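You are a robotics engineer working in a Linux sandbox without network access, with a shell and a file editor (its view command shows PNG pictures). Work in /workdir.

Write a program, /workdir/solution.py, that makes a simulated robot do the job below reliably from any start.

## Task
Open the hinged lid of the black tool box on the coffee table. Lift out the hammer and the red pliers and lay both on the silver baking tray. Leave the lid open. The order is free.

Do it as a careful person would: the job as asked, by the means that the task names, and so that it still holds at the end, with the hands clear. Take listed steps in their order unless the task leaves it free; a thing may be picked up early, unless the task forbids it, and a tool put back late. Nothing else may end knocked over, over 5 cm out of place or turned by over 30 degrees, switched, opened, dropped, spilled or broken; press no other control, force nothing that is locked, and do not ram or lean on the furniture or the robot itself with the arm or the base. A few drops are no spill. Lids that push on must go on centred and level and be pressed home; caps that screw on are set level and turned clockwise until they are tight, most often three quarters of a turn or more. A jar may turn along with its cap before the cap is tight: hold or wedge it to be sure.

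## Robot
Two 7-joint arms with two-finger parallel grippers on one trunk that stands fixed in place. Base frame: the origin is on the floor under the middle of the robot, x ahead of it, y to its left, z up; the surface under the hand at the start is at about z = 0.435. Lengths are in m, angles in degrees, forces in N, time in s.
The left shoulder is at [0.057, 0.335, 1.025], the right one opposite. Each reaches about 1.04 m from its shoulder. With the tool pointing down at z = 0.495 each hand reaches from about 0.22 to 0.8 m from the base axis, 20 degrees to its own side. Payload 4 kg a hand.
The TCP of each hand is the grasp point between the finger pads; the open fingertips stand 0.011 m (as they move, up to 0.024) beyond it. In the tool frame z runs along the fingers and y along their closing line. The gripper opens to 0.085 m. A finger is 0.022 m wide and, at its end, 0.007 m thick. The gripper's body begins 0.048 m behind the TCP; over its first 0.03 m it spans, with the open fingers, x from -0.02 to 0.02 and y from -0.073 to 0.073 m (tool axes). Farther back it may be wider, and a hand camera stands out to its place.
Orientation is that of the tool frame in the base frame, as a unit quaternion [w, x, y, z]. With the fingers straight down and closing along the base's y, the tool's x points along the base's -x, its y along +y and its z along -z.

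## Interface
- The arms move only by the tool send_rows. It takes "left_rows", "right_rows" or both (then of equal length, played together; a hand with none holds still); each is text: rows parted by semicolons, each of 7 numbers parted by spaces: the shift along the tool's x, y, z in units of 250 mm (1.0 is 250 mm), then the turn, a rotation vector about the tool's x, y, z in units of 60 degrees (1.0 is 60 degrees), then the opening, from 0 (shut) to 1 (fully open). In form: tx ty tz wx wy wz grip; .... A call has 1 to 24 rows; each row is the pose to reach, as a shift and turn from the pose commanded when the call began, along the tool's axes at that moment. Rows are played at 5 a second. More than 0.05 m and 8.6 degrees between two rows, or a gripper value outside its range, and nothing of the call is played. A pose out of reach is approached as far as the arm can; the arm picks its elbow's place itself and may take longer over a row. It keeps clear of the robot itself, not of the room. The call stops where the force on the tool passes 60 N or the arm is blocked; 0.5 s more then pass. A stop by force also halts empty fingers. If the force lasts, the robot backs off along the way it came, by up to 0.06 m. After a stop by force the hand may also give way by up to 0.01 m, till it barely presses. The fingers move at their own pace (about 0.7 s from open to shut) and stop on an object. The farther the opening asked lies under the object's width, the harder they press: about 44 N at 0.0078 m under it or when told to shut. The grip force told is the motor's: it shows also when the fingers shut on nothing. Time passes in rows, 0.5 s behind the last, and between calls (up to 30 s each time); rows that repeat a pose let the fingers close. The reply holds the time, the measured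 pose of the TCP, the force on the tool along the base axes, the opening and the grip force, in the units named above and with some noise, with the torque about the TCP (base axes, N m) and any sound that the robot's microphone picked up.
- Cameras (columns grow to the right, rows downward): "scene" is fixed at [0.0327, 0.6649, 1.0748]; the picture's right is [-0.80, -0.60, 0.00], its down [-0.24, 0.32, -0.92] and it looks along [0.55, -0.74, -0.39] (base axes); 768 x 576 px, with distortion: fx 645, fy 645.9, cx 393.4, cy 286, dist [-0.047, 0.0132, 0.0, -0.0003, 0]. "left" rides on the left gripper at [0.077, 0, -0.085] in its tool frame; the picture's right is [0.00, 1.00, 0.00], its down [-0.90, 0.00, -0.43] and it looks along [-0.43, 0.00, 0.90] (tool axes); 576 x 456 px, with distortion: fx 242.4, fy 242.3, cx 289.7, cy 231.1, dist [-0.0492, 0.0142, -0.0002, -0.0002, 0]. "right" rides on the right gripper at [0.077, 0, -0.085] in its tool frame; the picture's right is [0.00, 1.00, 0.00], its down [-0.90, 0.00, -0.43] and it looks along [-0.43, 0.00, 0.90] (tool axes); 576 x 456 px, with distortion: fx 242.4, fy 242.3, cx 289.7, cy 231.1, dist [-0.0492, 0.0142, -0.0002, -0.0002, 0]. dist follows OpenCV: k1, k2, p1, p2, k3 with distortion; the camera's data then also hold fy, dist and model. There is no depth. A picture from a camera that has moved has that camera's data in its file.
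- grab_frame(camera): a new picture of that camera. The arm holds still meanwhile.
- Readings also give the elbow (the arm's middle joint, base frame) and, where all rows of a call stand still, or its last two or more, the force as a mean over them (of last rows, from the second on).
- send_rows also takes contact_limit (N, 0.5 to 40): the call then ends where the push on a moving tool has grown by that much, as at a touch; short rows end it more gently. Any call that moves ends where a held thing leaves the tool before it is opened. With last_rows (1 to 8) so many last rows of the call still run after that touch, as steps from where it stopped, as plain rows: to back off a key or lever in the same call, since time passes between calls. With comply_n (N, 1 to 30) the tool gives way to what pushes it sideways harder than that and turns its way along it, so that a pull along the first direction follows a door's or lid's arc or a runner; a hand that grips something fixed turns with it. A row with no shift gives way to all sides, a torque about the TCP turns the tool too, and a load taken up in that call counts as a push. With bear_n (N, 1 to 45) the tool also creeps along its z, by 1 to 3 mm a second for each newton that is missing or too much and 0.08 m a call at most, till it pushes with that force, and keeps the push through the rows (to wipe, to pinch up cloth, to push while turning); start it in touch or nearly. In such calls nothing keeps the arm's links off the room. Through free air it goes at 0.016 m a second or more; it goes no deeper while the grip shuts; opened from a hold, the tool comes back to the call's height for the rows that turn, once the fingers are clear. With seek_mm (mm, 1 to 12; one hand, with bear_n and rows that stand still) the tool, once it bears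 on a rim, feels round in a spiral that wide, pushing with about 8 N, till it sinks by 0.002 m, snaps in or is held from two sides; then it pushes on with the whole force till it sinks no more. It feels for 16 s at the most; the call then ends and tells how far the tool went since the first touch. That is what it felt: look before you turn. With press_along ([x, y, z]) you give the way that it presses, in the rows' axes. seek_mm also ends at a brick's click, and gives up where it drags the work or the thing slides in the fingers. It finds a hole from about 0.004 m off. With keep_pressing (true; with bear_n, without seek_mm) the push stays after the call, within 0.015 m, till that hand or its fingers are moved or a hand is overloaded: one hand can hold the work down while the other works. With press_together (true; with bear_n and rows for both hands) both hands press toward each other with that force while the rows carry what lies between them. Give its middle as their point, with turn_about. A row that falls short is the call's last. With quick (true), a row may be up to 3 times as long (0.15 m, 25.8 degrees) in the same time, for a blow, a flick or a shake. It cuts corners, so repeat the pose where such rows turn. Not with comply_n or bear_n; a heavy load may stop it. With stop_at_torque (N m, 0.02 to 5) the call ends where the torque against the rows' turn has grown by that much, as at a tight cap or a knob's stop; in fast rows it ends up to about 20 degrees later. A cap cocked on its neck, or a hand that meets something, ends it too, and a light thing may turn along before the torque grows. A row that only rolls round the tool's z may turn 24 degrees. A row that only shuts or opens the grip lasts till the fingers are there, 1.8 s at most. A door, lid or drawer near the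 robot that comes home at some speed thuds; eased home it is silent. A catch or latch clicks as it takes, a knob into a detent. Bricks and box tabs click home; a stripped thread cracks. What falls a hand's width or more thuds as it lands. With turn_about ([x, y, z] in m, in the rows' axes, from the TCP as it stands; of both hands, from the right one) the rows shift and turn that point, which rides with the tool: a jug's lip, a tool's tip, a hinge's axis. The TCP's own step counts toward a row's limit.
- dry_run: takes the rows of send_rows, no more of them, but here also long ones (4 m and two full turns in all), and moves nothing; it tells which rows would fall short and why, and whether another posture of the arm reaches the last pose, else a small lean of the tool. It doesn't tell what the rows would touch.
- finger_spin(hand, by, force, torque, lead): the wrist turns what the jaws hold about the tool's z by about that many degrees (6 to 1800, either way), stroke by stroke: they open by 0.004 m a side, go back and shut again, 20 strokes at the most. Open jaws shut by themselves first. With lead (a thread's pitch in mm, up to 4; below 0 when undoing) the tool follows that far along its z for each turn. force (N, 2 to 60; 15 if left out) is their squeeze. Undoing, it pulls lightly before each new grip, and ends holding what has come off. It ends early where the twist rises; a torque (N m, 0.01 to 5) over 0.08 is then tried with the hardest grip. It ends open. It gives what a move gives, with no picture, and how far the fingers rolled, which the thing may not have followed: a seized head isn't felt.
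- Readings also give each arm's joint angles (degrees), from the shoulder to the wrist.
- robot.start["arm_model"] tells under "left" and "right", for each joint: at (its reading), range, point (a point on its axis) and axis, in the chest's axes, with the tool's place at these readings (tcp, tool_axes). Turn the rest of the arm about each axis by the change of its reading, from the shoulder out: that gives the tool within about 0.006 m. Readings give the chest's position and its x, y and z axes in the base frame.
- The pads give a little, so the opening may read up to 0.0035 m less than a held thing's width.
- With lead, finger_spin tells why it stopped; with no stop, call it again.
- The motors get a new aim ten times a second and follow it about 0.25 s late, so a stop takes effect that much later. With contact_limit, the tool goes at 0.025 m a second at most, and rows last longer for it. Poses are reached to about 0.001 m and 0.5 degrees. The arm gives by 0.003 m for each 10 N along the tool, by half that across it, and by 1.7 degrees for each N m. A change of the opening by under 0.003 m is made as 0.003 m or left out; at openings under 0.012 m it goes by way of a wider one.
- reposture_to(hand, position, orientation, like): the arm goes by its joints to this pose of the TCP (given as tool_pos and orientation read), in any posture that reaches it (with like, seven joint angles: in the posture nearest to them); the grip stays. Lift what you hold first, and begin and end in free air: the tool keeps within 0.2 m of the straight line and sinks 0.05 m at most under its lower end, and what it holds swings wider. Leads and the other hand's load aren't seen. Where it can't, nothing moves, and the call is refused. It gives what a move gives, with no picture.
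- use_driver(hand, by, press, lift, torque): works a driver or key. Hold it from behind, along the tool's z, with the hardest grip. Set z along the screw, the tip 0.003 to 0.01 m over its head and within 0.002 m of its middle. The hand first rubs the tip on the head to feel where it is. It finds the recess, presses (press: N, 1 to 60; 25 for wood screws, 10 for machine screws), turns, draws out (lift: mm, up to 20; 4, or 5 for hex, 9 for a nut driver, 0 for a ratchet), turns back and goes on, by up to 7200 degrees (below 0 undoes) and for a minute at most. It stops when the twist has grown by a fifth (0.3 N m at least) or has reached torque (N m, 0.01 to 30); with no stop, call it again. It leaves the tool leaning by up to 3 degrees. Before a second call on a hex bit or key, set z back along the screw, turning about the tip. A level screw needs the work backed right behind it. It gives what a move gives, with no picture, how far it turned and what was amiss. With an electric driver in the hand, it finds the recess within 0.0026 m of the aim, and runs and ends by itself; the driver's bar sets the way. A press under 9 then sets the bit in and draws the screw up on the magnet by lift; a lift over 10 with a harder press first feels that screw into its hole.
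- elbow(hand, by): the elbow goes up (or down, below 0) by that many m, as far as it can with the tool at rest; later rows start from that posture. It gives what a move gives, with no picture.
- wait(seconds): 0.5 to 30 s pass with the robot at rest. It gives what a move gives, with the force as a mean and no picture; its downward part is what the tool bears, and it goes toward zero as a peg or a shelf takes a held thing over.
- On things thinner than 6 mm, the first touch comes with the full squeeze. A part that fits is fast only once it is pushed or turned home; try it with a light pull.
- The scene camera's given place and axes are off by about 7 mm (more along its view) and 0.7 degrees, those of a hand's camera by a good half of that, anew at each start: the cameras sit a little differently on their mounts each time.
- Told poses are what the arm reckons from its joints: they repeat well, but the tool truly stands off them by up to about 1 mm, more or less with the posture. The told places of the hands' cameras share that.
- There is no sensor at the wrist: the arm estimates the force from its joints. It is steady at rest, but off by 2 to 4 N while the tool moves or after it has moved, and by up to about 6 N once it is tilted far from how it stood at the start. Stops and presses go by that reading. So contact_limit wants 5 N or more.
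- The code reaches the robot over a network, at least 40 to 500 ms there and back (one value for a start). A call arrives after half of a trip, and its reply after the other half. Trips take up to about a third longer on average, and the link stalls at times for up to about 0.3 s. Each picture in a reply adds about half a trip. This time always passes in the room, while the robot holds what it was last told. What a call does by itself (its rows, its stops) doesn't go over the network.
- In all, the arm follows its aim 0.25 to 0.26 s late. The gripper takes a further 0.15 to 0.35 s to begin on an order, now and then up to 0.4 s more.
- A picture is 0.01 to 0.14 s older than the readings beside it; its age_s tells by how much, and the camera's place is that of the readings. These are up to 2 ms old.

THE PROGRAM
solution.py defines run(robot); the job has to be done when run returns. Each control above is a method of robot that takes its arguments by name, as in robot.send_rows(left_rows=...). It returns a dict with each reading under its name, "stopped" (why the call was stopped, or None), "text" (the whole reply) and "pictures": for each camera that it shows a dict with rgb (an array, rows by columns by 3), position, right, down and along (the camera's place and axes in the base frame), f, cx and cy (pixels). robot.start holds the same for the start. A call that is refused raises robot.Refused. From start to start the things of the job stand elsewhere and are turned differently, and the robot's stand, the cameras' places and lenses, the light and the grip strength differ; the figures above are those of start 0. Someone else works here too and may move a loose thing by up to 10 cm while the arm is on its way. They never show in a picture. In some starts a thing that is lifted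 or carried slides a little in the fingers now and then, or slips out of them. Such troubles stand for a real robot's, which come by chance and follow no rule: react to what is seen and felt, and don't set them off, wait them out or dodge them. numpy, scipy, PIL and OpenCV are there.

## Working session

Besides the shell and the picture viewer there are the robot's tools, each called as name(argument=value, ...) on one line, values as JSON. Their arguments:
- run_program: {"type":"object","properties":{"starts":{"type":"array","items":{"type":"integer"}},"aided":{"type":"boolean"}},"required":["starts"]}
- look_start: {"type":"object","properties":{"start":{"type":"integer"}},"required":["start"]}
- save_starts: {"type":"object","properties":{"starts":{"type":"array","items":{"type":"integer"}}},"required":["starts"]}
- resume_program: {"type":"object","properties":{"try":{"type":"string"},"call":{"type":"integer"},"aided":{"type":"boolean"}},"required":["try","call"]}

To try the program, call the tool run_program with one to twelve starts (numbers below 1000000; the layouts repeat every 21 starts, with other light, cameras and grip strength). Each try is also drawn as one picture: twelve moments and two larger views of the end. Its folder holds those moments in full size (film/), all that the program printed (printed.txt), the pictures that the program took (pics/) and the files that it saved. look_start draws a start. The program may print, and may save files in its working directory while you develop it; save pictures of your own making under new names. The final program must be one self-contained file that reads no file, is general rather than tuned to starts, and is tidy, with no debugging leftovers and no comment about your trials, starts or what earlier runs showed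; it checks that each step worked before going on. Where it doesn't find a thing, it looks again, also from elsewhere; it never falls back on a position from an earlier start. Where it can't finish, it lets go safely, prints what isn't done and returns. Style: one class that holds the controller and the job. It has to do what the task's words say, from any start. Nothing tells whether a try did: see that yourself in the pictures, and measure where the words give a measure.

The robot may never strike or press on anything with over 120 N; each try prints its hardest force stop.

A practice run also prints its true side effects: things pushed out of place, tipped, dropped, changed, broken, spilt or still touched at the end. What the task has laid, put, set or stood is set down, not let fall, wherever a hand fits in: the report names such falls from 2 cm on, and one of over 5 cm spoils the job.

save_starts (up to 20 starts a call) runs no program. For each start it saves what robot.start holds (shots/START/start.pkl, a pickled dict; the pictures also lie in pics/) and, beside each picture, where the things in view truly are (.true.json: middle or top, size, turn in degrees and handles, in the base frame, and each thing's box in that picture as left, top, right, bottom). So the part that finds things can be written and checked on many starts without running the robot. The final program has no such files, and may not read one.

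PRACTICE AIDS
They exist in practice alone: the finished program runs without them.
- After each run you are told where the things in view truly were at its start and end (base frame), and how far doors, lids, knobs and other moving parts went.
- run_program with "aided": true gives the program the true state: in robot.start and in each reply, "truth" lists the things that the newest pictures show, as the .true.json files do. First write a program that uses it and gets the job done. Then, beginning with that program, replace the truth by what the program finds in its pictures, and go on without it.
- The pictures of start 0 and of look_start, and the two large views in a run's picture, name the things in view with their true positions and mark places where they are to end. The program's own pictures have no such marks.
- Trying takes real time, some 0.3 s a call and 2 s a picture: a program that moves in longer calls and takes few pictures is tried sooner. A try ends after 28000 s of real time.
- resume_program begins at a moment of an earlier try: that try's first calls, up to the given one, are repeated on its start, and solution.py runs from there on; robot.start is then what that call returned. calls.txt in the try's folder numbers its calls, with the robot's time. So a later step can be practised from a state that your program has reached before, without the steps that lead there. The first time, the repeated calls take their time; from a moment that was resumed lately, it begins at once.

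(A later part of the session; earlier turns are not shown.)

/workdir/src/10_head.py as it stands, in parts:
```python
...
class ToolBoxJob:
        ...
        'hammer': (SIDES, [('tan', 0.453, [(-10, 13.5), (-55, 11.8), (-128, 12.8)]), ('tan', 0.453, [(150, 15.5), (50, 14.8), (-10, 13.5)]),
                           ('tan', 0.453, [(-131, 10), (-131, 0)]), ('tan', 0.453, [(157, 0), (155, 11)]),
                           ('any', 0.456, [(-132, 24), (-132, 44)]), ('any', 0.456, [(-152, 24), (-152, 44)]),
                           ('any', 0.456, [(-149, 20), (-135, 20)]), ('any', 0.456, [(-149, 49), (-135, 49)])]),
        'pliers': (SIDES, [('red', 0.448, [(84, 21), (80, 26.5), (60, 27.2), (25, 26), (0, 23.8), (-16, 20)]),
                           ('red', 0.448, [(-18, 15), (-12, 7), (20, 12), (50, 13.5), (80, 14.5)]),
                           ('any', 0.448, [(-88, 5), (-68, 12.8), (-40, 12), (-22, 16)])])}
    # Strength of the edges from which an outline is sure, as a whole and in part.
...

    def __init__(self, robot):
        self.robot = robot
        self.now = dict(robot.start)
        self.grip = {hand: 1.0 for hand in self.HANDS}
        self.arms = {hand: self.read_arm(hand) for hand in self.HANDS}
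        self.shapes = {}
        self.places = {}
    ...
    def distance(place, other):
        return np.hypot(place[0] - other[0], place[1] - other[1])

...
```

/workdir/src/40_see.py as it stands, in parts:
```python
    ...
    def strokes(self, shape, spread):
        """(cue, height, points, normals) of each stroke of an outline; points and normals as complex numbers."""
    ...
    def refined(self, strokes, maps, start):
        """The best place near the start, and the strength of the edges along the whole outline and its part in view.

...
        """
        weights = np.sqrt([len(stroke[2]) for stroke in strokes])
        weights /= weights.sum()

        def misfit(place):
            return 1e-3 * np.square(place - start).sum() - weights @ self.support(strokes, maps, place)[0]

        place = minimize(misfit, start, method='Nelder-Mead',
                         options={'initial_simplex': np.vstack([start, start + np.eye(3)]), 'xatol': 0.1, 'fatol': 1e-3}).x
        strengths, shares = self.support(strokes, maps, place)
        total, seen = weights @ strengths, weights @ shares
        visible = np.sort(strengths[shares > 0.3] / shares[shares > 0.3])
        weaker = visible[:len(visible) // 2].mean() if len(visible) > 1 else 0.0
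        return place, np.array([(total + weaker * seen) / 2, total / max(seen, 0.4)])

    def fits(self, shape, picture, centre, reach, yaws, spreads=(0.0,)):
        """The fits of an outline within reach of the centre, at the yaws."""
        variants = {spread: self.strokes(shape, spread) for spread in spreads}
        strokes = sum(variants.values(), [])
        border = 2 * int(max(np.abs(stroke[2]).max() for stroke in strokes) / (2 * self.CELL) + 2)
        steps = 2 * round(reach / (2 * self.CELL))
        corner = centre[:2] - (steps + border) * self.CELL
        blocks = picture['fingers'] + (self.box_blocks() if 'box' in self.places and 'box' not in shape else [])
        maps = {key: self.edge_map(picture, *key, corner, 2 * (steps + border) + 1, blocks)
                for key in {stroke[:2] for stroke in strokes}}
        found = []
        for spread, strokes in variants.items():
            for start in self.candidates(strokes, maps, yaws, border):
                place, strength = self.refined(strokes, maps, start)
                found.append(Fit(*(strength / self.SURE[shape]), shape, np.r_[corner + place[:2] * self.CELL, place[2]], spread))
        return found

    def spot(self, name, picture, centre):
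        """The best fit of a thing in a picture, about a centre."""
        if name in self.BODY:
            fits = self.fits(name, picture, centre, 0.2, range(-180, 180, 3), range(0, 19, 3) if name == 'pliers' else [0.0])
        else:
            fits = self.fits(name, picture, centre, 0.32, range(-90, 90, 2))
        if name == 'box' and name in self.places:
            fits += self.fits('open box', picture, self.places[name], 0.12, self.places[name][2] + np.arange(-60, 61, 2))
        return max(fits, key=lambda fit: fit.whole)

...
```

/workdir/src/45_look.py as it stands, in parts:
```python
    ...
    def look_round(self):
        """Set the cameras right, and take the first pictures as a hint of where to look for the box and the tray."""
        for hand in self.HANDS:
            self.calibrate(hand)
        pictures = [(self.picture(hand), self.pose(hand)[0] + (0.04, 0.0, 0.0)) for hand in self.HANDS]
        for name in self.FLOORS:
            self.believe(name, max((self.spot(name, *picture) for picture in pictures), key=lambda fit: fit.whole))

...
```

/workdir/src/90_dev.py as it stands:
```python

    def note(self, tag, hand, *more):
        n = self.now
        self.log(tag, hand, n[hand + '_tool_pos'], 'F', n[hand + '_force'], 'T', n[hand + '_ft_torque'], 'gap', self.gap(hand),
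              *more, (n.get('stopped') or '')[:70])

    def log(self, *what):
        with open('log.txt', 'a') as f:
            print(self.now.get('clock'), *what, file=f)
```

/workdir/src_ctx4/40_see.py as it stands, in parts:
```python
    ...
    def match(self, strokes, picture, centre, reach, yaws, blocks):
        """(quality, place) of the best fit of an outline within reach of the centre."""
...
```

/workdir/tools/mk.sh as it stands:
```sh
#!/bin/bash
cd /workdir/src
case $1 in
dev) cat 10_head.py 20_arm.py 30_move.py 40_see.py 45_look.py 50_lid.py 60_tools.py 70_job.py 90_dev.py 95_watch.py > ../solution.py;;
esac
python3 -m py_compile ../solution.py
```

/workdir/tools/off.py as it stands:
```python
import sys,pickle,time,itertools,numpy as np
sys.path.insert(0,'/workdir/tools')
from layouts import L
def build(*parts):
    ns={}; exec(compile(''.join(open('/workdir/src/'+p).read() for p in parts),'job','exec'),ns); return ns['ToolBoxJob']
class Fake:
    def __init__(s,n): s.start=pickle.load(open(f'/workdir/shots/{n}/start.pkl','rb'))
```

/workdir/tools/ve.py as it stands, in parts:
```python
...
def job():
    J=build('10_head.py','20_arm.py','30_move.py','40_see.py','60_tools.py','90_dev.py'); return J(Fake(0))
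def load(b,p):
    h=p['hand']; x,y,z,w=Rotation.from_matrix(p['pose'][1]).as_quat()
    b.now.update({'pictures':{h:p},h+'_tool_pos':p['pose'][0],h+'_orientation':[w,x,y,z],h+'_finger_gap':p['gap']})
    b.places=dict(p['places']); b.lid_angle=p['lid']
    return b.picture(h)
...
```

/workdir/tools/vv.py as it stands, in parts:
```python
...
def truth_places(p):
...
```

View /workdir/out/a.png

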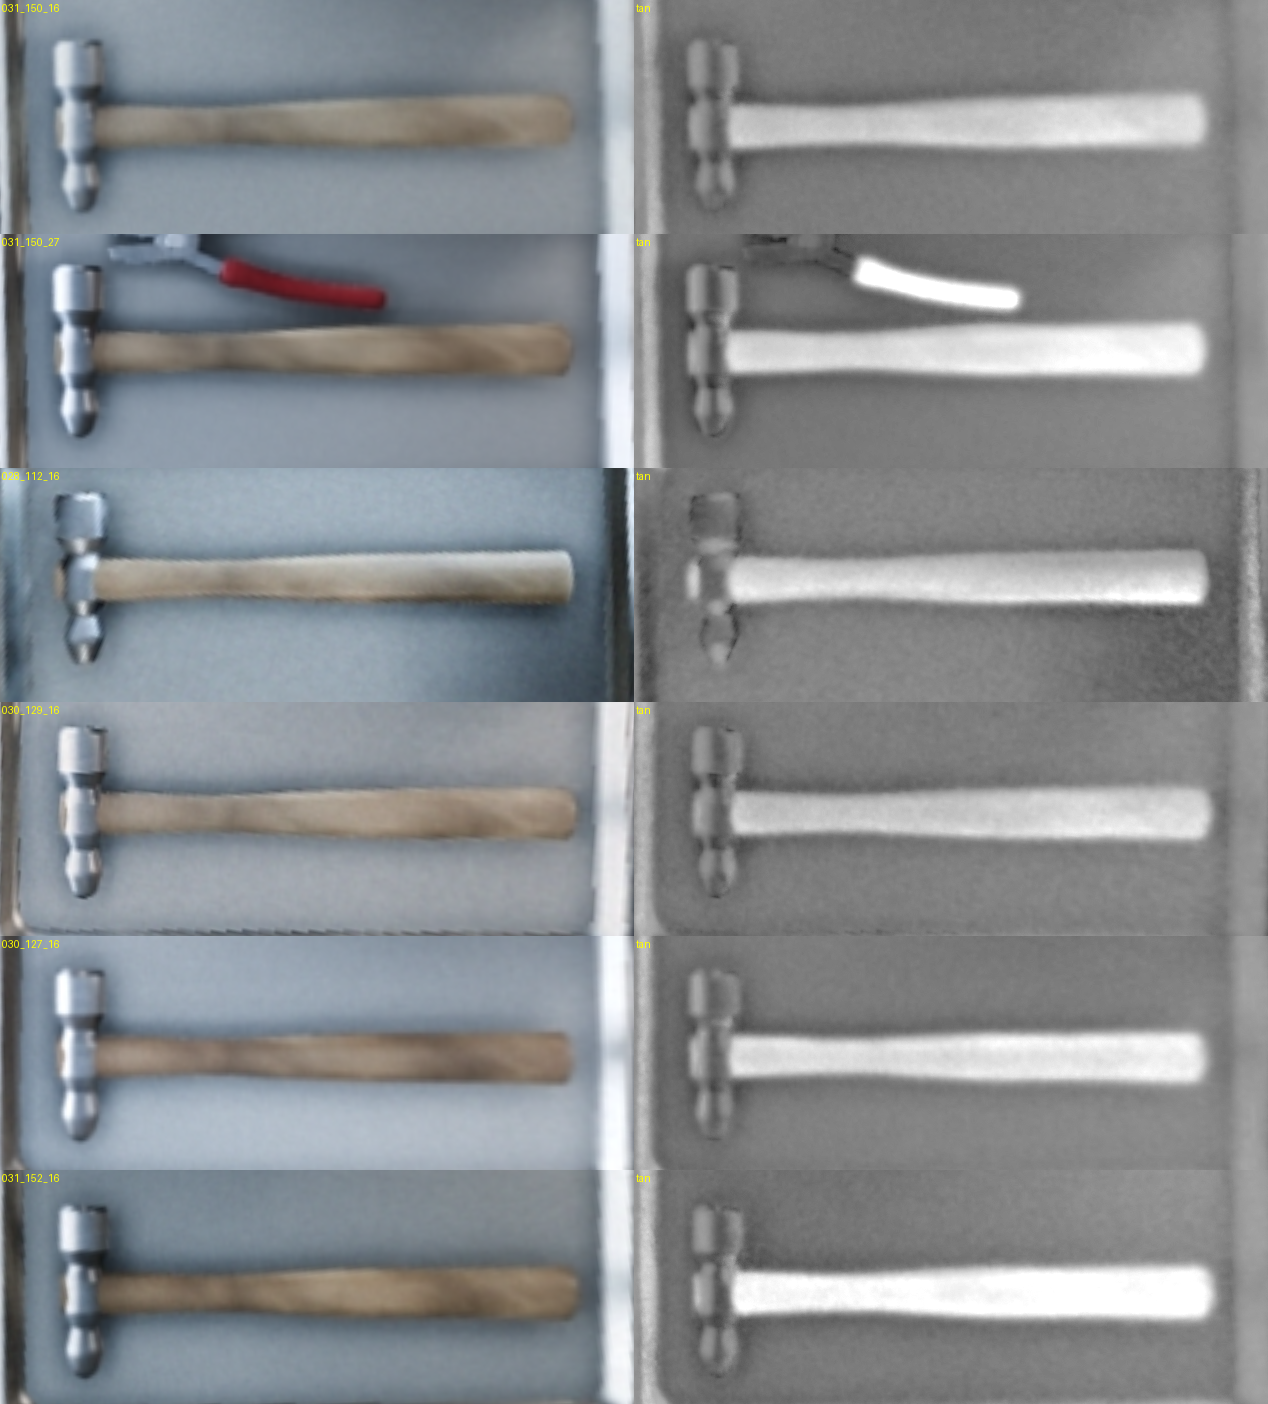

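```bash
cd /workdir/tools; export OMP_NUM_THREADS=1; cat > x7.py <<'E'
import pickle,sys,numpy as np
from ve import job
b=job()
def good(e): return e is not None and np.hypot(*e[:2])<16 and abs(e[2])<16
def false(e): return e is None or np.hypot(*e[:2])>25 or abs(e[2])>20
r2=lambda x:round(float(x),2)
for s,shape in (('lid','box'),('rim','open box'),('tray','tray'),('hammer','hammer'),('pliers','pliers')):
  R=pickle.load(open('/workdir/out/x_%s_far.pkl'%s,'rb'))
  w=np.sqrt([len(k[2]) for k in b.strokes(shape,0)]); w/=w.sum()
  def trimmed(f,share):
      st,sh=f['detail']; level=st/np.maximum(sh,0.3); o=np.argsort(level); ww=(w*sh)[o]; c=np.minimum(np.cumsum(ww),share*ww.sum())
      return np.diff(c,prepend=0)@level[o]/share
  near=lambda r:r['far'] is not None and r['far']<(0.17 if s in('hammer','pliers') else 0.08)
  for nm,m in (('tot+w',lambda f:(f['strength']+f['weakest'])*f['seen']/2),('t.75',lambda f:trimmed(f,0.75)),('t.66',lambda f:trimmed(f,0.66)),('t.5',lambda f:trimmed(f,0.5))):
    N=[r for r in R if near(r)]
    t=sorted((r2(max([m(f) for f in r['fits'] if good(f['err'])],default=0)),r['id']) for r in N)
    mg=sorted((r2(max([m(f) for f in r['fits'] if good(f['err'])],default=0)-max([m(f) for f in r['fits'] if false(f['err'])],default=0)),r['id']) for r in N)
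    u=sorted(((r2(m(f)),r['id']) for r in R if not near(r) for f in r['fits'] if false(f['err'])),reverse=True)
    print(s,nm,'true',t[:2],t[len(t)//2][0],'margin',mg[:2],'false',u[:3])
E
python3 x7.py
```

```text
lid tot+w true [(0.33, '028_112_08'), (0.35, '028_107_08')] 0.4 margin [(0.14, '030_137_08'), (0.17, '028_107_04')] false [(0.21, '030_137_11'), (0.2, '030_137_11'), (0.2, '028_112_11')]
lid t.75 true [(0.32, '028_112_08'), (0.34, '028_107_08')] 0.39 margin [(0.14, '030_137_08'), (0.17, '028_107_04')] false [(0.18, '030_142_16'), (0.18, '030_137_11'), (0.18, '028_123_16')]
lid t.66 true [(0.29, '028_112_08'), (0.31, '028_107_08')] 0.37 margin [(0.14, '030_137_08'), (0.18, '028_107_04')] false [(0.15, '030_142_16'), (0.15, '030_137_11'), (0.15, '028_123_16')]
lid t.5 true [(0.24, '028_112_08'), (0.25, '028_107_08')] 0.32 margin [(0.14, '030_137_08'), (0.18, '028_111_08')] false [(0.1, '030_142_16'), (0.1, '030_137_11'), (0.09, '030_137_11')]
rim tot+w true [(0.56, '028_112_11'), (0.57, '030_137_11')] 0.68 margin [(0.14, '030_137_11'), (0.15, '030_127_11')] false [(0.25, '030_141_16'), (0.25, '030_127_08'), (0.25, '028_111_16')]
rim t.75 true [(0.57, '028_112_11'), (0.59, '030_137_11')] 0.69 margin [(0.13, '030_137_11'), (0.14, '030_127_11')] false [(0.26, '030_141_16'), (0.26, '030_138_16'), (0.26, '030_138_16')]
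rim t.66 true [(0.54, '028_112_11'), (0.55, '030_137_11')] 0.67 margin [(0.13, '030_137_11'), (0.15, '030_127_11')] false [(0.23, '030_138_16'), (0.22, '030_138_16'), (0.22, '030_138_16')]
rim t.5 true [(0.48, '028_112_11'), (0.49, '030_137_11')] 0.63 margin [(0.13, '030_137_11'), (0.17, '028_112_11')] false [(0.17, '030_138_16'), (0.17, '028_111_16'), (0.17, '028_107_03')]
tray tot+w true [(0.21, '028_106_16'), (0.22, '028_120_43')] 0.27 margin [(0.07, '030_136_16'), (0.11, '028_106_16')] false [(0.18, '030_142_04'), (0.16, '028_114_04'), (0.13, '028_114_04')]
tray t.75 true [(0.22, '028_106_16'), (0.22, '028_120_43')] 0.27 margin [(0.06, '030_136_16'), (0.11, '028_106_16')] false [(0.19, '030_142_04'), (0.16, '028_114_04'), (0.16, '028_109_17')]
tray t.66 true [(0.2, '028_106_16'), (0.2, '028_123_16')] 0.25 margin [(0.09, '030_136_16'), (0.11, '030_139_16')] false [(0.18, '030_142_04'), (0.14, '028_109_17'), (0.13, '030_129_11')]
tray t.5 true [(0.17, '028_123_16'), (0.18, '028_106_16')] 0.23 margin [(0.12, '030_136_16'), (0.12, '030_139_16')] false [(0.14, '030_142_04'), (0.12, '028_109_17'), (0.1, '030_129_11')]
hammer tot+w true [(0.32, '028_112_16'), (0.33, '028_112_28')] 0.53 margin [(0.08, '028_112_16'), (0.08, '030_127_16')] false [(0.23, '028_106_16'), (0.22, '028_106_16'), (0.19, '028_106_16')]
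hammer t.75 true [(0.41, '028_112_16'), (0.43, '028_112_28')] 0.59 margin [(0.08, '028_119_23'), (0.1, '028_112_16')] false [(0.26, '028_106_16'), (0.25, '028_106_16'), (0.2, '028_106_16')]
hammer t.66 true [(0.37, '028_112_16'), (0.38, '028_112_28')] 0.56 margin [(0.08, '028_119_23'), (0.1, '028_112_16')] false [(0.24, '028_106_16'), (0.2, '028_106_16'), (0.17, '030_143_27')]
hammer t.5 true [(0.26, '028_112_16'), (0.28, '028_112_28')] 0.48 margin [(0.07, '028_119_23'), (0.09, '030_127_16')] false [(0.17, '028_106_16'), (0.14, '028_125_17'), (0.14, '028_112_17')]
pliers tot+w true [(0.51, '028_123_25'), (0.53, '028_111_25')] 0.64 margin [(0.15, '028_114_21'), (0.17, '028_109_28')] false [(0.2, '028_111_16'), (0.19, '030_143_26'), (0.19, '028_111_16')]
pliers t.75 true [(0.57, '028_111_25'), (0.57, '028_123_25')] 0.68 margin [(0.18, '028_109_28'), (0.18, '030_141_35')] false [(0.19, '030_143_26'), (0.19, '028_111_16'), (0.19, '028_111_16')]
pliers t.66 true [(0.53, '028_123_25'), (0.54, '028_111_25')] 0.65 margin [(0.17, '028_114_21'), (0.18, '028_109_28')] false [(0.17, '030_143_26'), (0.16, '028_123_16'), (0.16, '028_111_16')]
pliers t.5 true [(0.43, '028_123_25'), (0.46, '028_111_25')] 0.59 margin [(0.15, '028_114_21'), (0.16, '028_111_25')] false [(0.14, '030_143_26'), (0.14, '028_123_16'), (0.14, '028_119_23')]
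```

```bash
cd /workdir && python3 - <<'E'
p='src/40_see.py'; s=open(p).read()
old=s[s.index("        total, seen = weights @ strengths"):s.index("    def fits(")]
new='''        levels, weights = strengths / np.maximum(shares, 0.3), weights * shares
        order = np.argsort(levels)
        weaker = np.diff(np.minimum(1.5 * np.cumsum(weights[order]), weights.sum()), prepend=0.0)
        return place, np.array([weaker @ levels[order], weights @ levels / max(weights.sum(), 0.4)])

'''
s=s.replace(old,new).replace("        The whole is only strong if its weaker strokes are there too.\n","        The whole is judged by its weaker two thirds, so that a few strong lines do not pass for it.\n")
s=s.replace("range(0, 19, 3)","range(0, 25, 3)")
open(p,'w').write(s)
p='src/10_head.py'; s=open(p).read()
s=s.replace("SURE = {'box': (0.26, 0.26), 'open box': (0.4, 0.5), 'tray': (0.18, 0.19), 'hammer': (0.28, 0.42), 'pliers': (0.33, 0.47)}","SURE = {'box': (0.21, 0.28), 'open box': (0.38, 0.5), 'tray': (0.155, 0.19), 'hammer': (0.27, 0.42), 'pliers': (0.3, 0.47)}")
open(p,'w').write(s)
E
tools/mk.sh dev; cd tools; cat > x6.py <<'E'
from vv import *
import json,multiprocessing as mp
from off import build,Fake
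def run(n):
    J=build('10_head.py','20_arm.py','30_move.py','40_see.py','45_look.py','60_tools.py','90_dev.py'); b=J(Fake(n))
    tr=sum((json.load(open(f)) if isinstance(json.load(open(f)),list) else json.load(open(f))['things'] for f in glob.glob('/workdir/shots/%d/pics/*.true.json'%n)),[])
    T=truth_places({'truth':tr}); b.look_round()
    return [round(1000*b.distance(b.places[k],T[k])) for k in('box','tray')]+[b.lid_angle]
if __name__=='__main__':
    with mp.Pool(2) as P: print(P.map(run,range(40),1))
E
export OMP_NUM_THREADS=1; python3 x6.py; cat > summ2.py <<'E'
import sys,glob,re
for d in sorted(glob.glob('/workdir/runs/%s_*'%sys.argv[1])):
    L=open(d+'/log.txt').read().split('\n'); ev=[]; low={}
    for i,l in enumerate(L):
        w=l.split()
        if len(w)<2: continue
        if w[1]=='carried': ev.append('carry:'+w[2][0]+('+' if ' True' in l else '-'))
        if w[1]=='shut' and float(l.split()[-1] if re.match(r'[\d.]+$',l.split()[-1]) else 99)<2: ev.append('noshut')
        if w[1]=='at': ev.append(w[2][0].upper())
        if w[1]=='swung': ev.append('swung%.0f'%float(re.search(r'gap \S+ (\S+)',l).group(1)))
        if w[1]=='dry': ev.append('dry')
        if w[1]=='close':
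            m=re.search(r'close (\d+) (.*) whole \S+ part (\S+)',l)
            if float(m.group(3))<1.1: ev.append('doubt%s:%s:%s'%m.groups())
        if w[1]=='spot' and w[0]!='0.0':
            m=re.search(r'spot (\d+) (.*) whole (\S+)',l); q=float(m.group(3)); e=re.search(r'err \[\s*(\S+)\s+(\S+?)\s*\] (\S+)',l)
            bad=e and (abs(float(e.group(1)))>15 or abs(float(e.group(2)))>15 or abs(float(e.group(3)))>25)
            if 0.85<q<1.2 or q>1 and bad or q<1 and 'box' not in m.group(2): ev.append('see%s:%s:%s%s'%(*m.groups(),'!' if bad else ''))
    print(d.split('/')[-1],'L%d'%(int(d.split('start')[1])%21),' '.join(ev),'|',open(d+'/printed.txt').read().strip()[-100:])
E
python3 summ2.py 031
```

```text
[[9, 7, 0.0], [5, 2, 0.0], [8, 4, 0.0], [3, 2, 0.0], [4, 3, 0.0], [3, 1, 0.0], [4, 1, 0.0], [3, 2, 0.0], [3, 5, 0.0], [3, 2, 0.0], [4, 4, 0.0], [1, 4, 0.0], [8, 4, 0.0], [6, 4, 0.0], [6, 1, 0.0], [5, 4, 0.0], [1, 2, 0.0], [5, 4, 0.0], [6, 2, 0.0], [6, 3, 0.0], [2, 6, 0.0], [8, 3, 0.0], [4, 1, 0.0], [3, 3, 0.0], [1, 3, 0.0], [4, 4, 0.0], [6, 2, 0.0], [3, 4, 0.0], [6, 4, 0.0], [2, 2, 0.0], [4, 6, 0.0], [4, 6, 0.0], [2, 4, 0.0], [5, 3, 0.0], [2, 1, 0.0], [1, 6, 0.0], [8, 3, 0.0], [3, 1, 0.0], [2, 7, 0.0], [2, 4, 0.0]]
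031_start150 L3 swung103 H carry:l+ see16:hammer:1.14 P carry:l+ P doubt22:pliers:0.34 noshut P carry:r+ see27:hammer:1.15 see29:hammer:1.12 see30:hammer:1.11 | Done.
031_start151 L4 swung102 H carry:r+ P carry:l- P carry:l+ P carry:r+ | Done.
031_start152 L5 swung102 H carry:r+ P carry:l+ P carry:r+ | Done.
031_start153 L6 swung102 H carry:r+ P carry:l+ P carry:r+ | Done.
```

run_program(starts=[154,155,156,157,158,159,160,161,162,163,164,165], aided=true)

```text
start 154: the program ran to its end; ended at 538 s after 192 calls; force stops 0; side effects: none; picture: runs/032_start154/film.png
truly, at the start (base frame, m): tool box lid middle [0.57, 0.166, 0.602], turned to -0.0 degrees (shut 0.0, open 105.0); baking tray middle [0.497, -0.185, 0.444], turned -72.0 degrees
truly, at the end (base frame, m): tool box lid middle [0.562, -0.01, 0.652], turned to 105.0 degrees (shut 0.0, open 105.0); hammer middle [0.526, -0.179, 0.455], turned -72.0 degrees; baking tray middle [0.497, -0.185, 0.444], turned -72.0 degrees; pliers middle [0.436, -0.173, 0.447], turned 109.0 degrees
truly, parts that move: tool box lid turns from 0 (shut) to 105 (open) degrees: -0 at the start, -0 to 105 on the way, 105 at the end
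Done.

start 155: the program ran to its end; ended at 518 s after 173 calls; force stops 0; side effects: none; picture: runs/032_start155/film.png
truly, at the start (base frame, m): tool box lid middle [0.678, 0.061, 0.602], turned to -0.0 degrees (shut 0.0, open 105.0); baking tray middle [0.584, -0.257, 0.444], turned 3.0 degrees
truly, at the end (base frame, m): tool box lid middle [0.677, -0.122, 0.652], turned to 105.0 degrees (shut 0.0, open 105.0); hammer middle [0.586, -0.3, 0.455], turned -178.0 degrees; baking tray middle [0.584, -0.257, 0.444], turned 3.0 degrees; pliers middle [0.606, -0.197, 0.447], turned -151.0 degrees
truly, parts that move: tool box lid turns from 0 (shut) to 105 (open) degrees: -0 at the start, -0 to 105 on the way, 105 at the end
Done.

start 156: the program ran to its end; ended at 488 s after 177 calls; force stops 0; side effects: none; picture: runs/032_start156/film.png
truly, at the start (base frame, m): tool box lid middle [0.467, 0.111, 0.602], turned to -0.0 degrees (shut 0.0, open 105.0); baking tray middle [0.555, -0.169, 0.444], turned 2.0 degrees
truly, at the end (base frame, m): tool box lid middle [0.465, -0.065, 0.652], turned to 105.0 degrees (shut 0.0, open 105.0); hammer middle [0.555, -0.215, 0.455], turned -178.0 degrees; baking tray middle [0.555, -0.169, 0.444], turned 2.0 degrees; pliers middle [0.556, -0.13, 0.447], turned -177.0 degrees
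truly, parts that move: tool box lid turns from 0 (shut) to 105 (open) degrees: -0 at the start, -0 to 105 on the way, 105 at the end
Done.

start 157: the program ran to its end; ended at 400 s after 163 calls; force stops 0; side effects: none; picture: runs/032_start157/film.png
truly, at the start (base frame, m): tool box lid middle [0.433, 0.061, 0.602], turned to -0.0 degrees (shut 0.0, open 105.0); baking tray middle [0.421, -0.227, 0.444], turned -1.0 degrees
truly, at the end (base frame, m): tool box lid middle [0.43, -0.122, 0.652], turned to 105.0 degrees (shut 0.0, open 105.0); hammer middle [0.418, -0.273, 0.455], turned 178.0 degrees; baking tray middle [0.421, -0.227, 0.444], turned -1.0 degrees; pliers middle [0.393, -0.176, 0.447], turned 166.0 degrees
truly, parts that move: tool box lid turns from 0 (shut) to 105 (open) degrees: -0 at the start, -0 to 105 on the way, 105 at the end
Done.

start 158: the program ran to its end; ended at 509 s after 173 calls; force stops 0; side effects: none; picture: runs/032_start158/film.png
truly, at the start (base frame, m): tool box lid middle [0.57, 0.161, 0.602], turned to -0.0 degrees (shut 0.0, open 105.0); baking tray middle [0.525, -0.232, 0.444], turned 177.0 degrees
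truly, at the end (base frame, m): tool box lid middle [0.566, -0.02, 0.652], turned to 105.0 degrees (shut 0.0, open 105.0); hammer middle [0.522, -0.204, 0.455], turned 176.0 degrees; baking tray middle [0.525, -0.232, 0.444], turned 177.0 degrees; pliers middle [0.516, -0.284, 0.447], turned -178.0 degrees
truly, parts that move: tool box lid turns from 0 (shut) to 105 (open) degrees: -0 at the start, -0 to 105 on the way, 105 at the end
Done.

start 159: the program ran to its end; ended at 629 s after 211 calls; force stops 0; side effects: none; picture: runs/032_start159/film.png
truly, at the start (base frame, m): tool box lid middle [0.613, 0.111, 0.602], turned to -0.0 degrees (shut 0.0, open 105.0); baking tray middle [0.639, -0.204, 0.444], turned -177.0 degrees
truly, at the end (base frame, m): tool box lid middle [0.61, -0.066, 0.652], turned to 105.0 degrees (shut 0.0, open 105.0); hammer middle [0.638, -0.25, 0.455], turned -178.0 degrees; baking tray middle [0.639, -0.204, 0.444], turned -177.0 degrees; pliers middle [0.625, -0.135, 0.447], turned -150.0 degrees
truly, parts that move: tool box lid turns from 0 (shut) to 105 (open) degrees: -0 at the start, -0 to 105 on the way, 105 at the end
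Done.

start 160: the program ran to its end; ended at 585 s after 189 calls; force stops 0; side effects: none; picture: runs/032_start160/film.png
truly, at the start (base frame, m): tool box lid middle [0.718, 0.161, 0.602], turned to -0.0 degrees (shut 0.0, open 105.0); baking tray middle [0.617, -0.183, 0.444], turned 177.0 degrees
truly, at the end (base frame, m): tool box lid middle [0.716, -0.018, 0.652], turned to 105.0 degrees (shut 0.0, open 105.0); hammer middle [0.612, -0.211, 0.455], turned 176.0 degrees; baking tray middle [0.617, -0.183, 0.444], turned 177.0 degrees; pliers middle [0.619, -0.128, 0.447], turned 177.0 degrees
truly, parts that move: tool box lid turns from 0 (shut) to 105 (open) degrees: -0 at the start, -0 to 105 on the way, 105 at the end
Done.

start 161: the program ran to its end; ended at 715 s after 237 calls; force stops 0; side effects: none; picture: runs/032_start161/film.png
truly, at the start (base frame, m): tool box lid middle [0.696, 0.161, 0.602], turned to -0.0 degrees (shut 0.0, open 105.0); baking tray middle [0.676, -0.155, 0.444], turned -176.0 degrees
truly, at the end (base frame, m): tool box lid middle [0.69, -0.015, 0.652], turned to 105.0 degrees (shut 0.0, open 105.0); hammer middle [0.67, -0.203, 0.455], turned -176.0 degrees; baking tray middle [0.671, -0.155, 0.444], turned -176.0 degrees; pliers middle [0.662, -0.108, 0.447], turned -158.0 degrees
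truly, parts that move: tool box lid turns from 0 (shut) to 105 (open) degrees: -0 at the start, -0 to 105 on the way, 105 at the end
Done.

start 162: the program ran to its end; ended at 698 s after 238 calls; force stops 0; side effects: none; picture: runs/032_start162/film.png
truly, at the start (base frame, m): tool box lid middle [0.706, 0.161, 0.602], turned to -0.0 degrees (shut 0.0, open 105.0); baking tray middle [0.662, -0.143, 0.444], turned -173.0 degrees
truly, at the end (base frame, m): tool box lid middle [0.703, -0.025, 0.652], turned to 105.0 degrees (shut 0.0, open 105.0); hammer middle [0.667, -0.175, 0.455], turned -173.0 degrees; baking tray middle [0.662, -0.143, 0.444], turned -173.0 degrees; pliers middle [0.642, -0.095, 0.447], turned -131.0 degrees
truly, parts that move: tool box lid turns from 0 (shut) to 105 (open) degrees: -0 at the start, -0 to 105 on the way, 105 at the end
Done.

start 163: the program ran to its end; ended at 476 s after 181 calls; force stops 0; side effects: none; picture: runs/032_start163/film.png
truly, at the start (base frame, m): tool box lid middle [0.52, 0.073, 0.602], turned to -0.0 degrees (shut 0.0, open 105.0); baking tray middle [0.52, -0.238, 0.444], turned -180.0 degrees
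truly, at the end (base frame, m): tool box lid middle [0.516, -0.103, 0.652], turned to 105.0 degrees (shut 0.0, open 105.0); hammer middle [0.515, -0.278, 0.455], turned -180.0 degrees; baking tray middle [0.52, -0.238, 0.444], turned 180.0 degrees; pliers middle [0.518, -0.184, 0.447], turned -179.0 degrees
truly, parts that move: tool box lid turns from 0 (shut) to 105 (open) degrees: -0 at the start, -0 to 105 on the way, 105 at the end
Done.

start 164: the program ran to its end; ended at 541 s after 174 calls; force stops 0; side effects: none; picture: runs/032_start164/film.png
truly, at the start (base frame, m): tool box lid middle [0.581, 0.161, 0.602], turned to -0.0 degrees (shut 0.0, open 105.0); baking tray middle [0.604, -0.167, 0.444], turned 166.0 degrees
truly, at the end (base frame, m): tool box lid middle [0.577, -0.021, 0.652], turned to 105.0 degrees (shut 0.0, open 105.0); hammer middle [0.588, -0.213, 0.455], turned 166.0 degrees; baking tray middle [0.604, -0.167, 0.444], turned 166.0 degrees; pliers middle [0.639, -0.14, 0.447], turned 168.0 degrees
truly, parts that move: tool box lid turns from 0 (shut) to 105 (open) degrees: -0 at the start, -0 to 105 on the way, 105 at the end
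Done.

start 165: the program ran to its end; ended at 652 s after 186 calls; force stops 0; side effects: none; picture: runs/032_start165/film.png
truly, at the start (base frame, m): tool box lid middle [0.652, 0.111, 0.602], turned to -0.0 degrees (shut 0.0, open 105.0); baking tray middle [0.638, -0.194, 0.444], turned -164.0 degrees
truly, at the end (base frame, m): tool box lid middle [0.648, -0.065, 0.652], turned to 105.0 degrees (shut 0.0, open 105.0); hammer middle [0.645, -0.227, 0.455], turned -165.0 degrees; baking tray middle [0.638, -0.194, 0.444], turned -164.0 degrees; pliers middle [0.624, -0.147, 0.447], turned -164.0 degrees
truly, parts that move: tool box lid turns from 0 (shut) to 105 (open) degrees: -0 at the start, -0 to 105 on the way, 105 at the end
Done.
```

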